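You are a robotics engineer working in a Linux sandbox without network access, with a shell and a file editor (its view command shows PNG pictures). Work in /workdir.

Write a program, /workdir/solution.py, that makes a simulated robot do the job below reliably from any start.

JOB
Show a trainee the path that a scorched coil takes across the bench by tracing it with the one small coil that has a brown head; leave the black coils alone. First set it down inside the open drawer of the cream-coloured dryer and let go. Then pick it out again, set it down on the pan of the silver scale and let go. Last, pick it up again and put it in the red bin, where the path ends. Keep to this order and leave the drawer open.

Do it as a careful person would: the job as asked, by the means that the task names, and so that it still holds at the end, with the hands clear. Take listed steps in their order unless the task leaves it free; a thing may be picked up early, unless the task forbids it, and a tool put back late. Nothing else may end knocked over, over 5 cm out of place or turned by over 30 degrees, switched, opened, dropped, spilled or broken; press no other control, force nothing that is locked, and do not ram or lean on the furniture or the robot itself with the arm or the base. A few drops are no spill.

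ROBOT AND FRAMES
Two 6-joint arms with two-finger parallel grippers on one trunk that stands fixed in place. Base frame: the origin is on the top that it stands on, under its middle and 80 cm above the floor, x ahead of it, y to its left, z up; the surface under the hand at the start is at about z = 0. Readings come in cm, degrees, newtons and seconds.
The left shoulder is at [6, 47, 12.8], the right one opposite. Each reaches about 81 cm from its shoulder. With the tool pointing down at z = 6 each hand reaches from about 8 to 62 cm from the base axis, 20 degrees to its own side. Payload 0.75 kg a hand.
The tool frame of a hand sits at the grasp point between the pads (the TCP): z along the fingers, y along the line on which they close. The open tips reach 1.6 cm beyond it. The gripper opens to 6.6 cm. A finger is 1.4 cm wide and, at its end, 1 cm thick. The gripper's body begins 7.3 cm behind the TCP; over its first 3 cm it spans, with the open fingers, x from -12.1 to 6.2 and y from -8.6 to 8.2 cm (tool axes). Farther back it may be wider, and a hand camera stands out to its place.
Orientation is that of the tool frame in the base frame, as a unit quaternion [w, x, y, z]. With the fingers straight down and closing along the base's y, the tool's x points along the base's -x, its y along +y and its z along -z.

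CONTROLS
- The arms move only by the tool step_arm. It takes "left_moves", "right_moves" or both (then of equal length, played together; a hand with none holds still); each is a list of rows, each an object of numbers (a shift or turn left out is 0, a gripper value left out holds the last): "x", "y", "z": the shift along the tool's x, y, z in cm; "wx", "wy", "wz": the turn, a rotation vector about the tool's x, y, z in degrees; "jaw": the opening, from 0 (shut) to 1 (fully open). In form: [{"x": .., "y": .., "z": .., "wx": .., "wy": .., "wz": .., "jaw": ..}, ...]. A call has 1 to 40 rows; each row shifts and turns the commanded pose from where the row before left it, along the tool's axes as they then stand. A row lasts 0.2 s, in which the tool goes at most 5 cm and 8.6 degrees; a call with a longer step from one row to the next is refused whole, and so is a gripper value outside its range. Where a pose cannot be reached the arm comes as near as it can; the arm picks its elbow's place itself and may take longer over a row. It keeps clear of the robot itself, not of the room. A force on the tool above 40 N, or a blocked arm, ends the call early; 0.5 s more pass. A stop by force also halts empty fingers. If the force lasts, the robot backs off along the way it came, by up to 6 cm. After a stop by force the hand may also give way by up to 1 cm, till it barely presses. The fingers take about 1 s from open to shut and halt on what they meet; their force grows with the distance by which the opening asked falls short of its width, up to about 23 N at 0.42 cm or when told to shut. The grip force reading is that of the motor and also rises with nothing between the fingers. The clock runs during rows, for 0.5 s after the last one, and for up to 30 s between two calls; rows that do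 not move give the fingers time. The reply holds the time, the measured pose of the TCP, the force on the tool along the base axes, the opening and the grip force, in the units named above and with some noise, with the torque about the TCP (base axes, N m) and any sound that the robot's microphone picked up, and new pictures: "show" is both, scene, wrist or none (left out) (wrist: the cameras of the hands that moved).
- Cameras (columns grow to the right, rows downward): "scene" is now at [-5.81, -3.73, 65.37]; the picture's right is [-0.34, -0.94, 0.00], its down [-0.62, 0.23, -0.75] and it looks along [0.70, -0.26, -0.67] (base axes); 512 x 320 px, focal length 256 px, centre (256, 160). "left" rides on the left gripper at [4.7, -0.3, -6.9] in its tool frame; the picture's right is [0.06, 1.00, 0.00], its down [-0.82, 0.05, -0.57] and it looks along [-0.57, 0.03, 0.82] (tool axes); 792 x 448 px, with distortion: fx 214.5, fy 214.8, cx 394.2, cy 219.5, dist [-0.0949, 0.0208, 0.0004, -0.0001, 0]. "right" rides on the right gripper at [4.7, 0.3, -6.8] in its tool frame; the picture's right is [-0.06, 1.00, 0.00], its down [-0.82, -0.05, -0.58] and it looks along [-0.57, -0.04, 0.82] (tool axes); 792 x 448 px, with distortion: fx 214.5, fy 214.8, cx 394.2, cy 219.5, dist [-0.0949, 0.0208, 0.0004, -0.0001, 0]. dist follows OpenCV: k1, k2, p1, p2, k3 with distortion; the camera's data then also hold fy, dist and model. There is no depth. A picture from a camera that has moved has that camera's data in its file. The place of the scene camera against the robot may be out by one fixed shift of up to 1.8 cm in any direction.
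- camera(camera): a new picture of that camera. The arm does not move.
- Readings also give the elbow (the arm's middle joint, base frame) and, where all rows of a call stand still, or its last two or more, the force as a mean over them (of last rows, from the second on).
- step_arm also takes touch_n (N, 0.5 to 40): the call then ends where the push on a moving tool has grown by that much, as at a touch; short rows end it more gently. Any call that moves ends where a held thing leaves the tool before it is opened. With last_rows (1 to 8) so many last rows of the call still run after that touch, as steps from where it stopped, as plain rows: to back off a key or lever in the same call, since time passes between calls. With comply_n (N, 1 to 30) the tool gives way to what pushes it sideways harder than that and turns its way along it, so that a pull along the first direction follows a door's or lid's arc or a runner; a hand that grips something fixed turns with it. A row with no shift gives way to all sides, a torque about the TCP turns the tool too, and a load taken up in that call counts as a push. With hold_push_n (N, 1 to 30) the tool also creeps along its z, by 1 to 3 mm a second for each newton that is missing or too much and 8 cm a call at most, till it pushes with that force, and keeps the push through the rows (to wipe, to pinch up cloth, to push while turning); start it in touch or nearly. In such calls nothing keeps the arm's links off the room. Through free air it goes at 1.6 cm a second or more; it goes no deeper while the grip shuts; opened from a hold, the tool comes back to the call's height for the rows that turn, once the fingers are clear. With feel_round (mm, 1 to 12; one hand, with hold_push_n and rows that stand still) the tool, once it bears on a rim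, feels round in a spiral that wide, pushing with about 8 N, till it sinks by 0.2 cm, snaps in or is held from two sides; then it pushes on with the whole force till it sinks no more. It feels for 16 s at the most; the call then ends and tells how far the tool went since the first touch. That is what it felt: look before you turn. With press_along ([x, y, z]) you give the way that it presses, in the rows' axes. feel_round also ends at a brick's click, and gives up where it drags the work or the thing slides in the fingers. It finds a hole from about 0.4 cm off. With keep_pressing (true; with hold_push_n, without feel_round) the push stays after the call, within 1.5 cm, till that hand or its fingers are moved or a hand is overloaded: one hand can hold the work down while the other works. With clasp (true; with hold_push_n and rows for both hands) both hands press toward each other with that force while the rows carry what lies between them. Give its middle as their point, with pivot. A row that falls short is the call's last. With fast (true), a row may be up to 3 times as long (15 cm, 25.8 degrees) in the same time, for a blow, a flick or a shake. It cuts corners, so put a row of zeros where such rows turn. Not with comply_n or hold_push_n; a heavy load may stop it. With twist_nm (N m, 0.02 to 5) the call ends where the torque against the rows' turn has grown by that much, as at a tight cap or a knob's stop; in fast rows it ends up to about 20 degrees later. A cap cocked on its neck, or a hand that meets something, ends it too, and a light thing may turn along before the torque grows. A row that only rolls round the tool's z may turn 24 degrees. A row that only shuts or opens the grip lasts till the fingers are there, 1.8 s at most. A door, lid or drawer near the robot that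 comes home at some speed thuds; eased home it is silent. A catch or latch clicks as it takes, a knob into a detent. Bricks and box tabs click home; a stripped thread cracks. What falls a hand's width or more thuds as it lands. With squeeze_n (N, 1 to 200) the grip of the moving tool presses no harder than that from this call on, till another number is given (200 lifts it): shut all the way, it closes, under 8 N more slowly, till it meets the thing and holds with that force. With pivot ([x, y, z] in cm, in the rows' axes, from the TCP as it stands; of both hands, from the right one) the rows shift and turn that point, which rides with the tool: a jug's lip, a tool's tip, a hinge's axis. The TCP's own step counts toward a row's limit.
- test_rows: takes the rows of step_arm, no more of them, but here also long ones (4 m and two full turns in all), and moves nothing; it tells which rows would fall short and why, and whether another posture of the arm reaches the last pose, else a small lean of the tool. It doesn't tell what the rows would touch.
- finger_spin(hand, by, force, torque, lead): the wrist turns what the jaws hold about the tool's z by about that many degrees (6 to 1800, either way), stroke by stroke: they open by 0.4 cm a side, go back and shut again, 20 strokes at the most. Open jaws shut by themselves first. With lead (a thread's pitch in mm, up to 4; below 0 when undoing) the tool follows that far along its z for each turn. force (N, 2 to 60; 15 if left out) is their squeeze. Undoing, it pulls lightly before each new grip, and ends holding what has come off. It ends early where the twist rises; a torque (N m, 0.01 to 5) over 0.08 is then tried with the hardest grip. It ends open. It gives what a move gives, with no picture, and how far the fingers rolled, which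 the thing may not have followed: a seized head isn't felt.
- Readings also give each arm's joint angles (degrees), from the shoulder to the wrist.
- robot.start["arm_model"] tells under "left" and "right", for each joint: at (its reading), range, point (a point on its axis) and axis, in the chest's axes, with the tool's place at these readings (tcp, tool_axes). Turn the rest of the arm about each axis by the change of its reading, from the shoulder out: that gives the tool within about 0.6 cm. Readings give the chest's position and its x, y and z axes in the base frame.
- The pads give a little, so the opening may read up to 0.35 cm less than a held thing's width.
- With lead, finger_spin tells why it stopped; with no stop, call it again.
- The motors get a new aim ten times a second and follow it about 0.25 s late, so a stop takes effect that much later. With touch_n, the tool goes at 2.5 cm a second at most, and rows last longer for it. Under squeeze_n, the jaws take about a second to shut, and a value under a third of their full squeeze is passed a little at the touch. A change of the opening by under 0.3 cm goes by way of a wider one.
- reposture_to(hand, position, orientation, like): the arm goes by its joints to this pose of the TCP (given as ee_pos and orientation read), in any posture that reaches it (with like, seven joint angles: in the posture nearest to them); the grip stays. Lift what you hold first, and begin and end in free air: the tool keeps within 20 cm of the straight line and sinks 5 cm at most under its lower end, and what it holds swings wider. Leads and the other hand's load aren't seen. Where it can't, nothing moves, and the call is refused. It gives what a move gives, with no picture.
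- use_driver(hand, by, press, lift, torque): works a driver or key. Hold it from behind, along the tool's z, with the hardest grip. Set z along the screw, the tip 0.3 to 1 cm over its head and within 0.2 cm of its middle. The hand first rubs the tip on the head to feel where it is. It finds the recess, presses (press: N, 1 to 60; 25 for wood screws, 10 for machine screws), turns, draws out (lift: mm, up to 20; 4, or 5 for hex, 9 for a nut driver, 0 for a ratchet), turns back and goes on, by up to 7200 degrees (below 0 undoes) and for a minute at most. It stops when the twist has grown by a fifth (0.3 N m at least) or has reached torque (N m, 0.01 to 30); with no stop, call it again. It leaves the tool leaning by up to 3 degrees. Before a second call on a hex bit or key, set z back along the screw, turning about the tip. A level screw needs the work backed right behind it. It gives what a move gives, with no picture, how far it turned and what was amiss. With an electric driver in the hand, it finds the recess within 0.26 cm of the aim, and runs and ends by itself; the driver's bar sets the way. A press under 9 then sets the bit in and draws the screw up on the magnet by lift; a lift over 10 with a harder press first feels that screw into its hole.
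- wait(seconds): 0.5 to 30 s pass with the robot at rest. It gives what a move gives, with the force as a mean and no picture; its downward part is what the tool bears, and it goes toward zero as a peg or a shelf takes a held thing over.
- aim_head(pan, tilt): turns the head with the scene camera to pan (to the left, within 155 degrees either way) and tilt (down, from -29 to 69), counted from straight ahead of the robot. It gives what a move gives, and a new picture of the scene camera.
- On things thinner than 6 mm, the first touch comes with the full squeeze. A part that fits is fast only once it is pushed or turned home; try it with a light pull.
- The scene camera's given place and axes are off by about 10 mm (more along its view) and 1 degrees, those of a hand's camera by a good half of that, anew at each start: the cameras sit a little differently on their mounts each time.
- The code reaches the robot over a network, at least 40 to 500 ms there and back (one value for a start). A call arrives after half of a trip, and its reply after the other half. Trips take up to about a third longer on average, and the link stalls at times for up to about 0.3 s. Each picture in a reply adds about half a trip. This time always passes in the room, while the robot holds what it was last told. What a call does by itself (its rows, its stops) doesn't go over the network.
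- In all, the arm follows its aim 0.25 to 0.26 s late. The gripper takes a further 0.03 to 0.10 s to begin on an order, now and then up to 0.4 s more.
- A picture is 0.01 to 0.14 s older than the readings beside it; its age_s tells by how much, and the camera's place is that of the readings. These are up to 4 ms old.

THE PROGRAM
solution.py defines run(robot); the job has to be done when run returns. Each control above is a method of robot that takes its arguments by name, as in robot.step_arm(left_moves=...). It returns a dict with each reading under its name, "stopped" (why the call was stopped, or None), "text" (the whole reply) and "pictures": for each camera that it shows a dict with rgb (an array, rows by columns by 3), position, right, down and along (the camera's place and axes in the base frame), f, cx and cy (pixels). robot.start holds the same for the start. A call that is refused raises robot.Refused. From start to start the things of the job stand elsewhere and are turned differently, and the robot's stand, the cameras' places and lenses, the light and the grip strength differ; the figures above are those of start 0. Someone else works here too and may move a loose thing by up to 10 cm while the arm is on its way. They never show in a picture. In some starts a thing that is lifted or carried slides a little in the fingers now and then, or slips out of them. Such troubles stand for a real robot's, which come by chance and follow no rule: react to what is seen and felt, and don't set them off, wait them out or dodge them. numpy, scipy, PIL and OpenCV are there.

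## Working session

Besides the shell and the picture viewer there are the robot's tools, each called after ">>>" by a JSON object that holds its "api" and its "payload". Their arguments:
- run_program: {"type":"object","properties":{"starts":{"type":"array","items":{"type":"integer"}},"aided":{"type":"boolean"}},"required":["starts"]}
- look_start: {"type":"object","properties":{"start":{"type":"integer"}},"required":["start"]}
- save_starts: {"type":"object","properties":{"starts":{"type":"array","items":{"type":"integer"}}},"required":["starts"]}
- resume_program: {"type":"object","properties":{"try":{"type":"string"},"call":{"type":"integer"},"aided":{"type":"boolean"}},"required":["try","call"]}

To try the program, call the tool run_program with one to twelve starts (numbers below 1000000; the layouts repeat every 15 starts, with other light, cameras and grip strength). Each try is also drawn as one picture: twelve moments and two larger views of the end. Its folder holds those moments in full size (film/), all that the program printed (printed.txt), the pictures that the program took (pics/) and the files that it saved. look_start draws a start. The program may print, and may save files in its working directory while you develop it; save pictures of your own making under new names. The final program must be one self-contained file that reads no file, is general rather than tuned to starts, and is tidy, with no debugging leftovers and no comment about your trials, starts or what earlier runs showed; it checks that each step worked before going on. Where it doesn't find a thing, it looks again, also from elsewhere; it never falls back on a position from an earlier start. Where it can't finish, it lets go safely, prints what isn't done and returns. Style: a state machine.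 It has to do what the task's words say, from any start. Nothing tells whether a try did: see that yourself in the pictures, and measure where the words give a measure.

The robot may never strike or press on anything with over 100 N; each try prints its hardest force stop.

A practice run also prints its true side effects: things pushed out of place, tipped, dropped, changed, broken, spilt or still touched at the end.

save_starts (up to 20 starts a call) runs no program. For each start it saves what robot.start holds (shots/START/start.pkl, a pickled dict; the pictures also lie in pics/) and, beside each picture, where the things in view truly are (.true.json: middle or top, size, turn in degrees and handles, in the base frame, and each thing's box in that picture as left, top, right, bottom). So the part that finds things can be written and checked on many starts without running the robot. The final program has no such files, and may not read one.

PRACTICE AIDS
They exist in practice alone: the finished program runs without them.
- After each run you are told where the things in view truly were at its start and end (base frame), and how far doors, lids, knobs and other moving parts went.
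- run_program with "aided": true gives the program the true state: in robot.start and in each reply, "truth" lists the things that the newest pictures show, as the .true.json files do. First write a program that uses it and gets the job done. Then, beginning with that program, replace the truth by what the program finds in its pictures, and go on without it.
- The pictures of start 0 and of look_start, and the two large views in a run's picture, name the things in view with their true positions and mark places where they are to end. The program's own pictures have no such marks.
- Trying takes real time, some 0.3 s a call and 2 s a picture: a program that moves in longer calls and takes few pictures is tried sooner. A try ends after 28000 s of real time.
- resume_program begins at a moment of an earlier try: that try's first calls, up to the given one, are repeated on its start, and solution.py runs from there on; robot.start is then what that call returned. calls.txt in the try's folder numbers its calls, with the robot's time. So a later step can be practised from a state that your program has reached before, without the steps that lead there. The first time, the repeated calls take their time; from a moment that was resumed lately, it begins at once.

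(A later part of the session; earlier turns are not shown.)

```bash
cd /workdir && cat dev/p4_find.py dev/p5_plan.py
```

```text
# ---------------------------------------------------------------- finding things

def spots(view, height, radius, channel, sign, count):
    """The strongest light or dark spots of a radius on a level plane, strongest first."""
    pitch = radius / 6
    xs, ys = np.arange(*WORK_AREA[:2], pitch), np.arange(*WORK_AREA[2:], pitch)
    points = grid(xs, ys, [height]).reshape(len(xs), len(ys), 3)
    pixels = view.project(points)
    level = cv2.GaussianBlur(sign * sample(view.channels[channel], pixels), (0, 0), 2.5)
    rim = [np.roll(level, shift, (0, 1)) for shift in np.int32(np.round(oval(0, 0, 9, 9, 12)))]
    contrast = (level - np.sort(rim, 0)[-4]) * sample(view.clear, pixels)
    peaks = (level == cv2.dilate(level, np.ones((5, 5)))) & (contrast > 0.01)
    return points[peaks][np.argsort(-contrast[peaks])[:count]]


def best_fits(view, outline, poses, slack, doubt, tries=3):
    """Refine the most promising distinct poses of a stack; return (pose, match), best first."""
    promise = np.concatenate([view.match(outline, poses[i:i + 2000], slack)
                              for i in range(0, len(poses.origin), 2000)])
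    fits = []
    for _ in range(tries):
        pose = poses[np.argmax(promise)]
        fits.append(fit(view, outline, pose, doubt, (slack, slack / 2.5, 0)))
        alike = (poses.axes * pose.axes).sum((1, 2)) > 2.8
        promise[alike & (length(poses.origin - pose.origin) < 3)] = -1
    return sorted(fits, key=lambda found: -found[1])


def search(view, kind):
    """Look for a thing anywhere in a view; return its likeliest pose and match."""
    point, radius, *look = kind.spot
    places = spots(view, point[2], radius, *look, count=12)
    if not len(places):
        return None, 0.0
    offsets = np.array([-1, 0, 1]) * radius / 4.5
    which, x, y, yaw = grid(range(len(places)), offsets, offsets, range(0, 360, 6)).T
    poses = level_pose(x, y, yaw)
    poses = poses.moved(places[which.astype(int)] - poses.axes @ point)
    return best_fits(view, kind.outline, poses, 3, (1, 1, 0.4, 0.1, 0.1, 4))[0]


def search_near(view, kind, pose):
    """Look for a thing that may have been shifted from a pose."""
    offsets = np.arange(-12, 12.1, 1.5)
    steps = grid(offsets, offsets, [0], [0], [0], range(-40, 41, 8))
    return best_fits(view, kind.outline, pose.nudged(steps), 7.5, (0.8, 0.8, 0.7, 0.1, 0.1, 3))[0]


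def lowest(axes):
    """How far the coil reaches below its ring when turned by axes."""
    return (axes[..., 2, :] @ COIL_HULL.T).min(-1)


def search_coil(view, bench, slack, known=None):
    """Fit the coil, in each way that it can rest, to the brown patches of a view."""
    brown = cv2.GaussianBlur(view.channels[BROWN], (0, 0), 0.7) * view.clear
    guesses = [] if known is None else [known[None]]
    for level in (0.12, 0.24, 0.36):
        _, _, stats, centres = cv2.connectedComponentsWithStats(np.uint8(brown > level))
        for area, pixel in zip(stats[1:, cv2.CC_STAT_AREA], centres[1:]):
            for rest, floor in product(COIL_RESTS, bench.floor_heights()) if area > 2 else ():
                axes = rotation(swing(rest, -Z))
                ring = view.at_height(pixel, floor - lowest(axes))
                size = area * (view.camera.local(ring)[2] / view.focal[0]) ** 2
                if 0.3 < size < 9 and bench.has_floor(ring, floor):
                    guesses.append(Pose(np.tile(ring, (36, 1)), turn(Z, range(0, 360, 10)) @ axes))
    if not guesses:
        return []
    poses = Pose(np.vstack([g.origin for g in guesses]), np.vstack([g.axes for g in guesses]))
    fits = best_fits(view, COIL_OUTLINE, poses, slack, (0.4, 0.4, 0.6, 1.5, 1.5, 5), tries=4)
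    return [(pose, match) for pose, match in fits
            if min(view.match(part, pose[None], unseen=0.1) for part in (BAR_OUTLINE, RING_OUTLINE)) > 0.25]


class HandCamera:
    """The camera on an arm; its place on the hand is measured by the fingers that it sees."""

    def __init__(self, arm):
        self.arm = arm
        self.mount = arm.reading.inverse() @ View(arm.reply["pictures"][arm.side]).camera
        self.best_match = 0.0
        self.develop()

    def look(self):
        self.arm.rest(show="wrist")
        return self.develop()

    def develop(self):
        view, opening = View(self.arm.reply["pictures"][self.arm.side]), self.arm.opening
        view.camera = self.mount
        if opening > 3:
            hand, match = fit(view, self.finger_outline(opening), ORIGIN,
                              (0.5, 0.5, 0.7, 0.3, 0.3, 0.5), (9, 4.5, 1.5, 0), 9, sway=0)
            if match > self.best_match:
                self.mount, self.best_match = hand.inverse() @ self.mount, match
        view.camera = self.mount
        self.hide_fingers(view, opening)
        view.camera, view.pivot, view.sway = self.arm.tool @ self.mount, self.arm.tool.origin, 3.0
        return view

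    def in_tool_frame(self, view):
        view = copy(view)
        view.camera, view.pivot = self.mount, np.zeros(3)
        return view

    @staticmethod
    def finger_outline(opening):
        corners = np.array([(0.73, 1.9, -1), (0.48, 0.03, 1.6), (-0.48, 0.03, 1.6), (-1.83, 0.4, -2)])
        corners += opening / 2 * Y
        return np.vstack([edge(a, b, X - Z, 0 * Z, SHADE, -1, 0.25, weight)
                          for finger in (corners, corners[::-1] * [1, -1, 1])
                          for a, b, weight in zip(finger, finger[1:], (1, 3, 1))])

    @staticmethod
    def hide_fingers(view, opening):
        corners = np.array([(-2.6, 0.3, -5), (-1.83, 0.25, -2), (-0.5, -0.1, 1.7), (0.6, -0.1, 1.7),
                            (0.95, 2.6, -2), (2.4, 0.9, -4.3), (2.5, 9, -4.4), (0, 9, -6.5)])
        rim = np.vstack([np.linspace(a, b, 6) for a, b in zip(corners, corners[1:])])
        clear = np.ones(view.clear.shape, np.uint8)
        for sign in (-1, 1):
            pixels = view.project((rim + opening / 2 * Y) * [1, sign, 1])
            skirt = [(pixels[-1, 0], 2000), (pixels[0, 0], 2000)]
            cv2.fillPoly(clear, [np.int32(np.vstack([pixels, skirt]))], 0)
        clear[400:] = 0
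        view.clear = cv2.erode(clear, np.ones((5, 5))).astype(np.float32)


# ---------------------------------------------------------------- choosing poses

SIDE = "right"
GRIP_DEPTH = 1.0
HOVER = 5.0
RELEASE_GAP = 2.6


@dataclass(frozen=True)
class Hold:
    """A way to hold the coil: the grip, the coil's pose in the tool frame, the opening before it."""
    grip: Grip
    coil: Pose
    opening: float

    def balls(self):
        return np.vstack([hand_balls(self.grip.width),
                          np.hstack([self.coil.place(COIL_BALLS[:, :3]), COIL_BALLS[:, 3:]])])

    def pinched(self, coil):
        """This hold on a coil that the pads centre and square as they close on it."""
        axis = coil.axes @ self.grip.axis
        axes = rotation(swing(axis, np.sign(axis[1]) * Y)) @ coil.axes
        point = coil.place(self.grip.point) * (X + Z)
        return replace(self, coil=Pose(point - axes @ self.grip.point, axes))


def backed(tool, distance):
    return tool.moved(-distance * tool.axes[..., 2])


def awkwardness(tools):
    """A mild cost for any tool pose but the one that leans a little away from the shoulder."""
    stance = stance_of(tools, SIDE)
    return (stance[..., 3] / 100) ** 2 + (length(stance[..., 4:] - [0, -25]) / 40) ** 2


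def likeness(tools, others):
    return sum(np.exp(-strides(tools, other) / 3) for other in others)


def resting(coil, bench):
    """The coil's pose laid exactly on the nearest floor, in the nearest way of resting."""
    rest = COIL_RESTS[np.argmin(COIL_RESTS @ coil.axes[2])]
    axes = rotation(swing(coil.axes @ rest, -Z)) @ coil.axes
    foot = coil.origin[2] + lowest(coil.axes)
    floors = [height for height in bench.floor_heights() if bench.has_floor(coil.origin, height)]
    floor = min(floors, key=lambda height: abs(height - foot), default=0)
    return Pose(coil.origin * FLAT + (floor - lowest(axes)) * Z, axes)


def margin(station, coil):
    """How far inside the rim of a station's floor the coil lies, given in the station's frame."""
    return -box_distance(coil.place(COIL_HULL), (*station.floors[0][:4], -99, 99)).max(-1)


def choose_placing(bench, station, hold):
    """The best pose for the held coil on a station, in the station's frame, and its cost."""
    floor, shares = station.floors[0], (-0.25, 0, 0.25)
    rest, tilt, x, y, yaw = grid(range(len(COIL_RESTS)), (0, -25, 25), shares, shares, range(0, 360, 15)).T
    axes = turn(Z, yaw) @ rotation(swing(COIL_RESTS[rest.astype(int)], -Z)) @ turn(hold.grip.axis, tilt)
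    origin = np.stack([x * floor[1], y * floor[3], floor[5] - lowest(axes)], -1)
    coils = Pose(origin - (axes @ COIL_MIDDLE) * FLAT, axes)
    tools = bench.poses[station] @ coils @ hold.coil.inverse()
    cost = 2 * rest + np.abs(tilt) / 3 + 3 * np.hypot(x, y) ** 2 + awkwardness(tools)
    cost += 12 * np.clip(1 - margin(station, coils) / 3, 0, 1) ** 2
    downward = tools.axes[:, 2, 2] < -0.3
    cost = cost[downward] + bench.risk(tools[downward], SIDE, hand_balls(hold.grip.width + RELEASE_GAP))
    return coils[downward][np.argmin(cost)], cost.min()


def choose_hold(bench, coil, station, misses):
    """The best hold for taking the coil from where it rests to a station, and the cost of taking it."""
    options = []
    for grip, sign, pitch, gap in product(GRIPS, (1, -1), range(-30, 61, 10), (3.2, 1.8)):
        across = sign * coil.axes @ grip.axis
        if abs(across[2]) > 0.5:
            continue
        along = turn(across, -pitch) @ unit(across * across[2] - Z)
        tool = Pose(coil.place(grip.point) - GRIP_DEPTH * along,
                    np.array([np.cross(across, along), across, along]).T)
        way = backed(tool, np.array([[0], [HOVER]]))
        way = Pose(way.origin, np.array([tool.axes] * 2))
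        cost = bench.risk(way, SIDE, hand_balls(grip.width + gap)).max() + awkwardness(tool)
        cost += grip.cost + 1.5 * (gap < 3) + 4 * likeness(tool, misses)
        options.append((cost, Hold(grip, tool.inverse() @ coil, grip.width + gap)))
    options.sort(key=lambda option: option[0])
    cost, hold = min(options[:24], key=lambda option: option[0] + min(
        choose_placing(bench, station, option[1])[1], BARRED / 2))
    return hold, cost


def choose_vantage(bench, point, axes, balls, misses):
    """A safe tool pose, turned little from axes, in which the hand's camera sees a point."""
    spin, pitch, back = grid(range(-180, 180, 20), range(-45, 46, 15), (16, 20, 25)).T
    turned = turn(Z, spin) @ axes @ turn(Y, pitch)
    tools = backed(Pose(point - 2.0 * turned[..., 0], turned), back[:, None])
    sight = unit(tools.place([4.7, 0, -6.8]) - point)
    steps = np.arange(1, 16, 0.5)
    free = (bench.distance(point + sight[:, None] * steps[:, None]) / (0.2 * steps)).min(-1)
    cost = (spin / 50) ** 2 + (pitch / 20) ** 2 + back / 8 + 0.5 * awkwardness(tools)
    cost += 3 * np.clip(1 - free, 0, 2) + (sight[:, 2] > 0.94) + 8 * likeness(tools, misses)
    return tools[np.argmin(cost + bench.risk(tools.moved(-SAG * Z), SIDE, balls))]
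```

```bash
cd /workdir && cat dev/p6_job.py dev/p9_dev.py dev/ev.py dev/ed.py
```

```text
# ---------------------------------------------------------------- the job

HEAD_AIMS = ((-30, 55), (10, 55), (-65, 62), (-10, 40), (45, 62))
PARK_BEARINGS = (0, -25, 25)
SQUEEZE = 15
SURE_OF_COIL = 0.44
SURE_OF_THING = 0.40
VISITS_PER_LEG = 5


class Job:
    """The state machine: each state is a method that returns the next state, or None at the end."""

    def __init__(self, robot):
        self.robot = robot
        self.arm = Arm(robot, SIDE)
        self.camera = HandCamera(self.arm)
        self.bench = Bench()
        self.leg = 0              # how many stations are done
        self.coil = None          # where the coil was last seen resting
        self.hold = None          # how it lies in the hand while it is held
        self.released = False     # whether it was let go on purpose since it was last picked up
        self.leads = []           # poses at which to look for it
        self.misses = []          # tool poses from which a look or a grasp failed
        self.surveys = 0
        self.visits = Counter()

    def run(self):
        state = self.clear_view
        while state:
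            self.visits[self.leg, state] += 1
            if self.visits[self.leg, state] > VISITS_PER_LEG:
                state = self.give_up
            try:
                state = state()
            except (Halted, self.robot.Refused) as reason:
                print("A move ended early:", reason)
                state = self.recover

    # ------------------------------------------------------------ states

    def clear_view(self):
        """Raise the hands out of the head camera's view of the bench."""
        other = Arm(self.robot, "left")
        for arm in (other, self.arm):
            if arm.tool.origin[1] < 30:
                start = stance_of(arm.tool, arm.side)
                raised = np.r_[start[0], min(start[1], 45), PARK[2] + 4, start[3], PARK[4:]]
                arm.travel([start, raised, PARK])
        return self.survey

    def park(self):
        """Move the hand aside for another survey, each time to another side."""
        if self.surveys > 2 * len(PARK_BEARINGS):
            return self.give_up
        self.move_to(pose_of(np.r_[PARK_BEARINGS[self.surveys % len(PARK_BEARINGS)], PARK[1:]], SIDE))
        return self.survey

    def survey(self):
        """Find the things on the bench, and leads to the coil, with the head camera."""
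        aims = HEAD_AIMS if self.surveys else HEAD_AIMS[:2]
        self.surveys += 1
        views = [View(self.robot.aim_head(pan=pan, tilt=tilt)["pictures"]["scene"]) for pan, tilt in aims]
        for kind in STATIONS + OBSTACLES:
            pose, match = max((search(view, kind) for view in views), key=lambda found: found[1])
            if match > SURE_OF_THING:
                self.bench.poses[kind] = pose
        if not all(station in self.bench.poses for station in STATIONS):
            return self.park
        if self.hold:
            return self.carry
        fits = [found for view in views for found in search_coil(view, self.bench, 1.5)]
        self.leads = []
        for pose, _ in sorted(fits, key=lambda found: -found[1]):
            if len(self.leads) < 3 and all(length(pose.origin - lead.origin) > 6 for lead in self.leads):
                self.leads.append(pose)
        if self.coil:
            self.leads += [self.upright_at(self.bench.poses[station].origin) for station in STATIONS]
        return self.find_coil

    def find_coil(self):
        """Follow the leads with the hand's camera until it sees the coil."""
        while self.leads:
            lead = resting(self.leads.pop(0), self.bench)
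            hold, _ = choose_hold(self.bench, lead, self.station, [])
            axes = self.arm.tool.axes if self.released else (lead @ hold.coil.inverse()).axes
            tried = []
            while len(tried) < 2:
                tried.append(choose_vantage(self.bench, lead.place(COIL_MIDDLE - Z), axes, self.balls(), tried))
                self.move_to(tried[-1])
                view = self.camera.look()
                if self.sight_coil(view, lead):
                    self.refit(self.station, view)
                    return self.check
        return self.park

    def check(self):
        """Count a station as done if the coil has been set down on it."""
        coil = self.bench.poses[self.station].inverse() @ self.coil
        above_floor = coil.origin[2] + lowest(coil.axes) - self.station.floors[0][5]
        arrived = margin(self.station, coil) > -0.5 and abs(above_floor) < 1.5
        if arrived and (self.released or self.station is STATIONS[-1]):
            print("The coil is on its place at the", self.station.name)
            self.leg, self.misses = self.leg + 1, []
        self.released = False
        return self.approach if self.leg < len(STATIONS) else self.finish

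    def approach(self):
        """Choose a hold and bring the open fingers round the coil, steering by sight."""
        planned = self.coil
        hold, cost = choose_hold(self.bench, resting(planned, self.bench), self.station, self.misses)
        if cost >= BARRED:
            print("There is no room for the hand at the coil")
            return self.look_again(planned)
        self.arm.grip(hold.opening)
        self.move_to(backed(self.coil @ hold.coil.inverse(), HOVER + 2))
        for back, tolerance in ((HOVER, 0.6), (1.5, 0.3), (0, 0.3)):
            if not self.sight_coil(self.camera.look(), self.coil):
                self.misses.append(self.arm.tool)
                return self.look_again(planned)
            if strides(self.coil, planned) > 2.5 or length(self.coil.origin - planned.origin) > 3:
                self.withdraw()
                return self.approach
            self.arm.settle(backed(self.coil @ hold.coil.inverse(), back), tolerance, rounds=2)
        self.chosen = hold
        return self.grasp

    def grasp(self):
        """Close on the coil, lift it and make sure that it came along."""
        if not self.sight_coil(self.camera.look(), self.coil):
            return self.look_again(self.coil)
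        hold = self.chosen.pinched(self.arm.tool.inverse() @ self.coil)
        if length(hold.coil.origin - self.chosen.coil.origin) > 1.5:
            return self.look_again(self.coil)
        self.arm.grip(0, squeeze_n=SQUEEZE)
        self.hold = hold
        if self.holding():
            self.arm.nudge(5 * Z)
        if self.holding():
            return self.carry
        self.misses.append(self.arm.tool)
        return self.lost

    def carry(self):
        """Take the coil to where the hand's camera sees the station, and measure both afresh."""
        tried = []
        for _ in range(4):
            before = self.bench.poses[self.station]
            placing, _ = choose_placing(self.bench, self.station, self.hold)
            axes = (before @ placing @ self.hold.coil.inverse()).axes
            point = before.origin + (self.station.floors[0][5] + 1) * Z
            vantage = choose_vantage(self.bench, point, axes, self.balls(), tried)
            self.move_to(vantage)
            view = self.camera.look()
            if not self.holding():
                return self.lost
            self.measure_hold(view)
            if not self.locate(self.station, view):
                tried.append(vantage)
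            elif length(self.bench.poses[self.station].origin - before.origin) < 5:
                return self.set_down
        return self.park

    def set_down(self):
        """Lower the coil onto the station until it rests there, and let go."""
        placing, cost = choose_placing(self.bench, self.station, self.hold)
        if cost >= BARRED:
            print("The", self.station.name, "is out of the hand's reach")
            return self.give_up
        before = self.bench.poses[self.station] @ placing
        self.move_to((before @ self.hold.coil.inverse()).moved(6 * Z))
        view = self.camera.look()
        if not self.holding():
            return self.lost
        self.measure_hold(view)
        if not self.refit(self.station, view):
            return self.carry
        coil = self.bench.poses[self.station] @ placing
        if length(coil.origin - before.origin) > 3:
            return self.carry
        if not self.lower(coil @ self.hold.coil.inverse()):
            self.arm.nudge(8 * Z)
            return self.carry
        self.let_go()
        return self.find_coil

    def lost(self):
        """The hand is empty: look for the coil under it."""
        print("The coil is not in the hand")
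        self.hold = None
        self.arm.grip(4)
        self.leads = [self.upright_at(self.arm.tool.origin), self.coil]
        self.withdraw()
        return self.find_coil

    def recover(self):
        """Go on after a move that ended early."""
        if self.hold and not self.holding():
            return self.lost
        self.misses.append(self.arm.tool)
        self.arm.nudge(5 * Z)
        if self.hold:
            return self.carry
        return self.look_again(self.coil) if self.coil else self.park

    def finish(self):
        self.arm.nudge(8 * Z)
        print("The path is traced")

    def give_up(self):
        """Put the coil back where it was picked up, clear the hand and say what is left."""
        with suppress(Halted, self.robot.Refused):
            if self.hold:
                tool = self.coil @ self.hold.coil.inverse()
                self.move_to(tool.moved(6 * Z))
                self.lower(tool)
        with suppress(Halted, self.robot.Refused):
            self.arm.grip(4)
            self.withdraw()
        print("Not done:", ", ".join("the coil to the " + station.name for station in STATIONS[self.leg:]))

    # ------------------------------------------------------------ seeing

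    @property
    def station(self):
        return STATIONS[self.leg]

    def upright_at(self, point):
        """An upright coil on the highest floor under a point."""
        floor = max(height for height in self.bench.floor_heights()
                    if height == 0 or self.bench.distance(point * FLAT + (height - 0.1) * Z) < 0)
        return Pose(point * FLAT + (floor - COIL_BAR[4]) * Z, np.eye(3))

    def sight_coil(self, view, guess):
        fits = search_coil(view, self.bench, 4.5, guess)
        if fits and fits[0][1] > SURE_OF_COIL:
            self.coil = fits[0][0]
            return True
        return False

    def look_again(self, lead):
        self.withdraw()
        self.leads.insert(0, lead)
        return self.find_coil

    def locate(self, station, view):
        """Find a station anew, and let its level stance correct the tilt of the hand."""
        pose, _ = search_near(view, station, self.bench.poses[station])
        if view.support(station.outline, pose) < SURE_OF_THING:
            return False
        self.bench.poses[station] = self.arm.level(pose)
        return True

    def refit(self, station, view):
        """Follow a station that should still stand where it was."""
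        pose, _ = fit(view, station.outline, self.bench.poses[station],
                      (0.6, 0.6, 0.5, 0.1, 0.1, 2), (9, 4, 1.5, 0), sway=1.5)
        if view.support(station.outline, pose) < SURE_OF_THING:
            return False
        self.bench.poses[station] = pose
        return True

    def measure_hold(self, view):
        """Follow the coil if it has slid in the fingers."""
        view = self.camera.in_tool_frame(view)
        coil, match = fit(view, COIL_OUTLINE, self.hold.coil, (0.4, 0.05, 0.5, 1, 8, 1), (9, 4, 1.5, 0), sway=0)
        if match > SURE_OF_COIL:
            self.hold = replace(self.hold, coil=coil)

    def holding(self):
        return self.hold.grip.width - 0.45 < self.arm.opening < self.hold.grip.width + 0.5

    # ------------------------------------------------------------ handling

    def balls(self):
        return self.hold.balls() if self.hold else hand_balls(self.arm.opening)

    def move_to(self, goal):
        loaded = self.hold is not None
        self.arm.travel(self.bench.route(self.arm.tool, goal, SIDE, self.balls(), loaded), 0.7 if loaded else 1)

    def withdraw(self):
        """Draw the fingers back and up, clear of the coil."""
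        self.arm.nudge(3 * Z - 4 * self.arm.tool.axes[:, 2])

    def lower(self, goal):
        """Lower the hand in small steps until the coil rests; False if it does so at a wrong height."""
        self.arm.settle(goal.moved(3.5 * Z), 0.4, rounds=2)
        self.arm.nudge(goal.origin + 1.5 * Z - self.arm.tool.origin)
        lags, forces = [], []
        while (gap := self.arm.tool.origin[2] - goal.origin[2]) > -2:
            self.arm.nudge(-0.3 * Z)
            lags.append(self.arm.reading.origin[2] - self.arm.command.origin[2])
            forces.append(self.arm.reply[SIDE + "_contact_force"][2])
            stall, push = lags[-1] - min(lags[-4:]), forces[-1] - min(forces[-4:])
            if gap < 0.9 and (stall > 0.55 or stall > 0.22 and push > 2):
                return True
            if stall > 0.7 and push > 5 or lags[-1] - min(lags) > 2:
                return gap < 1.5
        return False

    def let_go(self):
        coil = self.arm.tool @ self.hold.coil
        self.arm.grip(self.hold.grip.width + RELEASE_GAP)
        self.hold, self.released, self.leads = None, True, [coil]
        self.withdraw()


def run(robot):
    Job(robot).run()


# ---- development wrapper
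import pickle, time as _time
np.set_printoptions(precision=1, suppress=True, linewidth=170)
_EV = []
def _f(p):
    return f"{p.origin} yaw {heading(p.axes[:,0]):.0f} tilt {angle_between(p.axes[:,2],Z):.0f}"
def _truth(job):
    for t in job.arm.reply.get('truth', []):
        if t['name'] == 'coil part' and t['centre'][2] < 25 and t['centre'][1] < 30: return f"TRUE {t['centre']} {t['yaw']} {t.get('tilt')}"
    return ''
def _rec(job, what, **kw):
    r = job.arm.reply
    _EV.append(dict(what=what, reply=r, tilt=job.arm.tilt.copy(), mount=(job.camera.mount.origin, job.camera.mount.axes),
        bench={k.name: (p.origin, p.axes) for k, p in job.bench.poses.items()}, **kw))
_LOG = []
def say(*a):
    _LOG.append(' '.join(str(x) for x in a))
def _wrap():
    for name in 'clear_view park survey find_coil check approach grasp carry set_down lost recover finish give_up'.split():
        def make(f, name):
            def g(self):
                say(f"== {name} leg {self.leg} t {self.arm.reply['time']} stance {stance_of(self.arm.tool,SIDE)} op {self.arm.opening} {_truth(self)}")
                _SEQ.append(name); _JOB[:] = [self]
                return f(self)
            g.__name__ = name
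            return g
        setattr(Job, name, make(getattr(Job, name), name))
    G = globals()
    def spy(name, show):
        f = G[name]
        def g(*a, **k):
            r = f(*a, **k); show(r, *a, **k); return r
        G[name] = g
    def coil(r, view, bench, slack, known=None):
        say('  search_coil', [f"{m:.2f}" for _, m in r], _f(r[0][0]) if r else '', r[0][0].place(COIL_MIDDLE+[0,0,.7]) if r else '', _truth(_JOB[0]) if slack > 2 else '')
        if slack > 2: _rec(_JOB[0], 'coil', known=known and (known.origin, known.axes), fits=[(p.origin, p.axes, m) for p, m in r])
    spy('search_coil', coil)
    spy('search', lambda r, view, kind: say('  search', kind.name, f"{r[1]:.2f}", r[0] and _f(r[0])))
    spy('choose_vantage', lambda r, *a: say('  vantage', stance_of(r, SIDE)))
    def hold(r, bench, coil, station, misses):
        p, c = choose_placing(bench, station, r[0])
        say('  hold', r[0].grip.width, r[0].opening, f"cost {r[1]:.1f}", stance_of(coil @ r[0].coil.inverse(), SIDE), f"-> {c:.1f}", stance_of(bench.poses[station] @ p @ r[0].coil.inverse(), SIDE))
    spy('choose_hold', hold)
    for name in ('locate', 'refit'):
        def make(f, name):
            def g(self, station, view):
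                before = self.bench.poses[station]; _rec(self, name, station=station.name); e = _EV[-1]
                r = f(self, station, view); p = _LAST['near' if name == 'locate' else 'fit']; e['fit'] = (p[0].origin, p[0].axes, p[1])
                say(f"  {name} {station.name} {r} {p[1]:.2f} sup {view.support(station.outline,p[0]):.2f} {_f(p[0])} was {_f(before)} tilt {rotation_vector(self.arm.tilt)}"); return r
            return g
        setattr(Job, name, make(getattr(Job, name), name))
    spy('search_near', lambda r, *a, **k: _LAST.__setitem__('near', r))
    spy('fit', lambda r, *a, **k: _LAST.__setitem__('fit', r))
    mh = Job.measure_hold
    def measure(self, view):
        b = self.hold.coil; mh(self, view); p = _LAST['fit']
        _rec(self, 'held', known=(b.origin, b.axes), fit=(p[0].origin, p[0].axes, p[1]))
        say(f"  held {p[1]:.2f} {p[0].origin} was {b.origin} turn {rotation_vector(p[0].axes @ b.axes.T)} now {_f(self.arm.tool @ self.hold.coil)}", _truth(self))
    Job.measure_hold = measure
    st = Arm.step
    def step(self, rows, **o):
        try: st(self, rows, **o)
        finally: say(f"      step n={len(rows)} t {self.reply['time']} at {self.reading.origin} err {np.round(self.reading.origin-self.command.origin,2).tolist()} rot {rotation_vector(self.reading.axes@self.command.axes.T)} F {self.reply[self.side+'_contact_force']} op {self.opening}", self.reply['stopped'] or '', [v for k, v in self.reply.items() if 'sound' in k or 'heard' in k] or '')
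    Arm.step = step
_SEQ, _JOB, _LAST = [], [], {}
_wrap()
def run(robot):
    t0 = _time.time(); job = Job(robot); heads = []
    aim = robot.aim_head
    class Proxy:
        def __getattr__(s, k): return getattr(robot, k)
        def aim_head(s, **k):
            r = aim(**k); heads.append(r); return r
    job.robot = Proxy()
    try: job.run()
    finally:
        print(' '.join(s[:4] for s in _SEQ), f"| {job.arm.reply['time']} s, real {_time.time()-t0:.0f}")
        open('trace.txt', 'w').write('\n'.join(_LOG))
        pickle.dump(dict(start=robot.start, heads=heads, events=_EV), open('log.pkl', 'wb'))
import sys,time;sys.path.insert(0,'/workdir/dev')
from vis import *
from all import *
from util import tile
np.set_printoptions(precision=1,suppress=True,linewidth=170)
KINDS={k.name:k for k in (*STATIONS,*OBSTACLES,ROBOT)}
class R: pass
def load(run): return pickle.load(open(glob.glob(f'/workdir/runs/{run}*/log.pkl')[0] if '_' not in run else f'/workdir/runs/{run}/log.pkl','rb'))
def setup(e):
    r=R();r.start=e['reply'];arm=Arm(r,'right');arm.tilt=e['tilt']
    cam=HandCamera.__new__(HandCamera);cam.arm=arm;cam.mount=Pose(*e['mount'])
    v=View(e['reply']['pictures']['right']);v.camera=cam.mount;cam.hide_fingers(v,arm.opening)
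    v.camera,v.pivot,v.sway=arm.tool@cam.mount,arm.tool.origin,3.
    B=Bench();B.poses.update({KINDS[k]:Pose(*p) for k,p in e['bench'].items()})
    return arm,cam,v,B,e['reply']['pictures']['right']['rgb']
def show(e,k=1,gain=1):
    arm,cam,v,B,rgb=setup(e);rgb=np.uint8(np.clip(rgb*float(gain),0,255));im=None;t=e['what']
    if e['what']=='coil':
        for i,f in enumerate(e['fits'][:1]): im=draw(v,rgb,COIL_OUTLINE,Pose(*f[:2]),k,im)
        t+=' '+' '.join(f'{f[2]:.2f}' for f in e['fits'])
    elif e['what']=='held':
        im=draw(v,rgb,COIL_OUTLINE,arm.tool@Pose(*e['fit'][:2]),k);t+=f" {e['fit'][2]:.2f}"
    else:
        im=draw(v,rgb,KINDS[e['station']].outline,Pose(*e['fit'][:2]),k);t+=f" {e['fit'][2]:.2f}"
    if im is None: im=cv2.resize(rgb[:,:,::-1],None,fx=k,fy=k)
    return label(im,f"t{e['reply']['time']} "+t)
if __name__=='__main__':
    L=load(sys.argv[1]);E=L['events']
    if len(sys.argv)==2:
        for i,e in enumerate(E): print(i,e['what'],e['reply']['time'])
    else:
        idx=[int(a) for a in sys.argv[2:]]
        tile([show(E[i]) for i in idx],2,'m1')
def sub(f,a,b,n=1):
    f='/workdir/dev/'+f;s=open(f).read();assert s.count(a)>=1,(f,a);assert n==0 or s.count(a)==n,(f,a,s.count(a));open(f,'w').write(s.replace(a,b))
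def between(f,a,b,new):
    f='/workdir/dev/'+f;s=open(f).read();i=s.index(a);j=s.index(b,i) if b else len(s);open(f,'w').write(s[:i]+new+s[j:])
```

```bash
cd /workdir && cat t21.py t25.py t24.py; cat t16.py; ls runs; ls runs/009_start2 runs/009_start2/* | head -60
```

```text
import sys;sys.path.insert(0,'dev')
from ev import *
import all as A
def model(cb,wp,wb,wc):
    parts=[prism(rectangle(*COIL_BAR[:4]),*COIL_BAR[4:],SHADE,cb,0.45),RING_OUTLINE]
    for x in(-0.05,-2,-3.95):
        if wp: parts+=[edge((x+s*.12,0,-3.6),(x+s*.12,0,-2.65),*(( Y,-Y) if s<0 else(-Y,Y)),SHADE,-.6,.45,wp) for s in(-1,1)]
        if wb and x<-1: parts+=[prism(oval(x,0,.24,.24,6),-2.5,-1.85,SHADE,0,.7,wb)]
    if wc: parts+=[edge((-4.25,y,-4.03),(.35,y,-4.03),np.sign(y)*Y,0*Y,SHADE,0,.45,wc) for y in(-.35,.35)]
    return np.vstack(parts)
items=[]
for s in(0,1,2,3,4,5,9,10):
    ref=None;n=0
    for e in load(f'009_start{s}')['events']:
        if e['what']=='coil': ref=None
        if e['what']=='held' and n<6:
            n+=1;ref=ref or Pose(*e['known']);arm,cam,v,B,rgb=setup(e)
            tt=[t for t in e['reply']['truth'] if t['name']=='coil part' and t['centre'][1]<30][0]['tilt']
            items.append((s,cam.in_tool_frame(v),ref,tt,rgb))
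pickle.dump([(s,r,t) for s,_,r,t,_ in items],open('/tmp/x.pkl','wb'))
def measure(v,o,ref):
    st=grid([-.6,-.3,0,.3,.6],[0],[-.6,0,.6],[0],range(-100,101,4),[0])
    P=ref.nudged(st);pr=v.match(o,P,3)-0.02*np.hypot(st[:,0],st[:,2])-0.0005*abs(st[:,4])
    return fit(v,o,P[np.argmax(pr)],(0.3,0.05,0.4,1,3,1),(3,1.5,0),sway=0)
for args in[(-1,0,0,0),(-.4,0,0,0),(-.4,1,0,0),(-.4,1,.5,0),(-.4,1.5,0,.5),(-.3,2,.5,.5)]:
    o=model(*args);out=[];ms=[]
    for s,v,ref,tt,rgb in items:
        p,m=measure(v,o,ref);out.append(rotation_vector(p.axes@ref.axes.T)[1]);ms.append(m)
    print(args,np.round(out).astype(int),'\n   ',np.round(np.array(ms)*100).astype(int))
print([t for *_,t,_ in items])
import sys;sys.path.insert(0,'dev')
from ev import *
REF={}
for f in(4,9,1,10): REF.update(pickle.load(open(f'/tmp/truecam{f}.pkl','rb')))
def basis(tool):
    w,e,_=posture(tool,SIDE);ac=unit(np.cross(Z,w-SHOULDERS[SIDE]));fa=unit(w-e);fi=tool.axes[:,2]
    return np.array([Z,ac,fa,unit(np.cross(fa,fi)),fi]).T
def model(cb,wp,wc,rh=1.37,rw=.9,rt=.3,bl=0,bw=.35,bh=1.3):
    parts=[prism(rectangle(-4.25-bl,.35+bl,-bw,bw),-5.33,-5.33+bh,SHADE,cb,0.45),set_at(prism(oval(0,0,rw,rh,12),-rt,rt,BROWN,1,0.6,1.5),Pose(np.zeros(3),np.array([Y,Z,X]).T))]
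    for x in(-0.0,-1.95,-3.9):
        if wp: parts+=[edge((x+s*.12,0,-3.6),(x+s*.12,0,-2.65),*(( Y,-Y) if s<0 else(-Y,Y)),SHADE,-.6,.45,wp) for s in(-1,1)]
    if wc: parts+=[edge((-4.25,y,-4.03),(.35,y,-4.03),np.sign(y)*Y,0*Y,SHADE,0,.45,wc) for y in(-.35,.35)]
    return np.vstack(parts)
items=[]
for s in(0,1,2,3,4,5,9,10):
    A=[];y=[];E=load(f'009_start{s}')['events']
    for e in E:
        t=e['reply']['time'];o,R_,sup=REF[s,t]
        if sup<.42: continue
        r=R();r.start=e['reply'];A.append(basis(Arm(r,'right').tool));y.append(rotation_vector(R_.T))
    m=np.vstack(A);x=np.linalg.solve(m.T@m+np.eye(5)*.15,m.T@np.ravel(y))
    for e,nx in zip(E,E[1:]):
        if e['what']=='coil' and nx['what']=='held':
            r=R();r.start=e['reply'];a=Arm(r,'right');tl=e['tilt'];e['tilt']=rotation(basis(a.tool)@x);arm,cam,v,B,rgb=setup(e)
            p=Pose(*e['fits'][0][:2]);o=arm.tool.origin;c=e['tilt']@tl.T;p=Pose(o+c@(p.origin-o),c@p.axes)
            items.append((s,v,p,arm.tool))
def tilt(p,tool): return np.degrees(np.arcsin(p.axes[2,1]*np.sign(p.axes[:,1]@tool.axes[:,0])))
if __name__=='__main__':
    print([s for s,*_ in items]);print('logged',np.array([tilt(p,t) for s,v,p,t in items]))
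    for a in[(-1,0,0),(-.4,1.5,.5),(-.4,1.5,.5,1.3,.85),(-.4,1.5,.5,1.45,.95)]:
        o=model(*a);F=[fit(v,o,p,(.4,.4,.4,6,6,3),(3,1.5,0),9,sway=0) for s,v,p,t in items]
        T=np.array([tilt(f[0],i[3]) for f,i in zip(F,items)]);print(a,T,'mean',T.mean().round(1),'sd',T.std().round(1),np.mean([f[1] for f in F]).round(3))
import sys;sys.path.insert(0,'dev')
from ev import *
REF={}
for f in(4,9,1,10): REF.update(pickle.load(open(f'/tmp/truecam{f}.pkl','rb')))
def basis(tool):
    w,e,_=posture(tool,SIDE);ac=unit(np.cross(Z,w-SHOULDERS[SIDE]));fa=unit(w-e);fi=tool.axes[:,2]
    return np.array([Z,ac,fa,unit(np.cross(fa,fi)),fi]).T,np.array([np.cross(ac,Z),ac,Z]).T
for s in(0,1,2,3,4,5,9,10):
    A=[];C=[];y=[];T=[];seen=set();sp=[]
    for e in load(f'009_start{s}')['events']:
        t=e['reply']['time'];o,R_,sup=REF[s,t]
        if sup<.42 or t in seen: continue
        seen.add(t);r=R();r.start=e['reply'];a=Arm(r,'right');b,c=basis(a.tool);A.append(b);C.append(c);T.append(a.tool.axes);y.append(rotation_vector(R_.T));sp.append(stance_of(a.tool,SIDE)[3])
    out=[]
    for M in(C,T,A):
        M=np.array(M);m=M.reshape(-1,M.shape[-1]);x=np.linalg.solve(m.T@m+np.eye(m.shape[1])*.15,m.T@np.ravel(y));res=np.array(y)-M@x
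        out+=[np.sqrt((res**2).mean(0))]
    print(s,len(y),'plane',out[0],'tool',out[1],'joints',out[2],x,'spin',np.round([min(sp),max(sp)]))
import sys,time;sys.path.insert(0,'dev')
from data import *
from dims import tp
from all import *
np.set_printoptions(precision=0)
for s in range(14):
    S=pickle.load(open(f'shots/{s}/start.pkl','rb'))
    T=None
    for k,(st,_) in surveys().items():
        if k%15==s: T=st['truth']
    B=Bench();B.poses.update(zip(STATIONS,[tp(T,'dryer drawer tray',90),tp(T,'parts scale pan',90),tp(T,'reject bin')]))
    coil=tp(T,'coil part')
    if coil is None or None in B.poses.values(): print(s,'missing');continue
    coil=coil@Pose(np.array([1.95,0,5.33]),np.eye(3))
    for st in STATIONS:
        t0=time.time();h,c=choose_hold(B,resting(coil,B),st,[]);p,c2=choose_placing(B,st,h)
        g=coil@h.coil.inverse();coil=B.poses[st]@p;pl=coil@h.coil.inverse()
        v=choose_vantage(B,B.poses[st].origin+(st.floors[0][5]+1)*Z,pl.axes,h.balls(),[])
        t1=time.time();r=B.route(g.moved(4*Z),v,SIDE,h.balls(),True)
        print(s,st.name[:5],h.grip.width,f'{h.opening:.1f} {c:.1f}',stance_of(g,SIDE),f'-> {c2:.1f}',stance_of(pl,SIDE),'van',stance_of(v,SIDE),'top',r[:,2].max().round(),r[2:4,1],f'{t1-t0:.1f} {time.time()-t1:.1f}')
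003_start0
004_start0
005_start0
006_start11
006_start3
006_start5
006_start7
006_start9
007_start15
007_start16
007_start17
007_start19
007_start21
007_start23
007_start25
007_start27
007_start28
008_start0
009_start0
009_start1
009_start10
009_start2
009_start3
009_start4
009_start5
009_start9
runs/009_start2/calls.txt
runs/009_start2/film.png
runs/009_start2/log.pkl
runs/009_start2/printed.txt
runs/009_start2/solution.py
runs/009_start2/trace.txt

runs/009_start2:
calls.txt
film
film.png
log.pkl
pics
printed.txt
solution.py
trace.txt

runs/009_start2/film:
00_0s.png
01_8s.png
02_40s.png
03_47s.png
04_58s.png
05_73s.png
06_88s.png
07_100s.png
08_118s.png
09_128s.png
10_149s.png
11_159s.png

runs/009_start2/pics:
000_left.json
000_left.png
000_right.json
000_right.png
000_scene.json
000_scene.png
002_scene.json
002_scene.png
003_scene.json
003_scene.png
006_right.json
006_right.png
010_right.json
010_right.png
014_right.json
014_right.png
017_right.json
017_right.png
019_right.json
019_right.png
027_right.json
027_right.png
030_right.json
030_right.png
045_right.json
045_right.png
049_right.json
049_right.png
```

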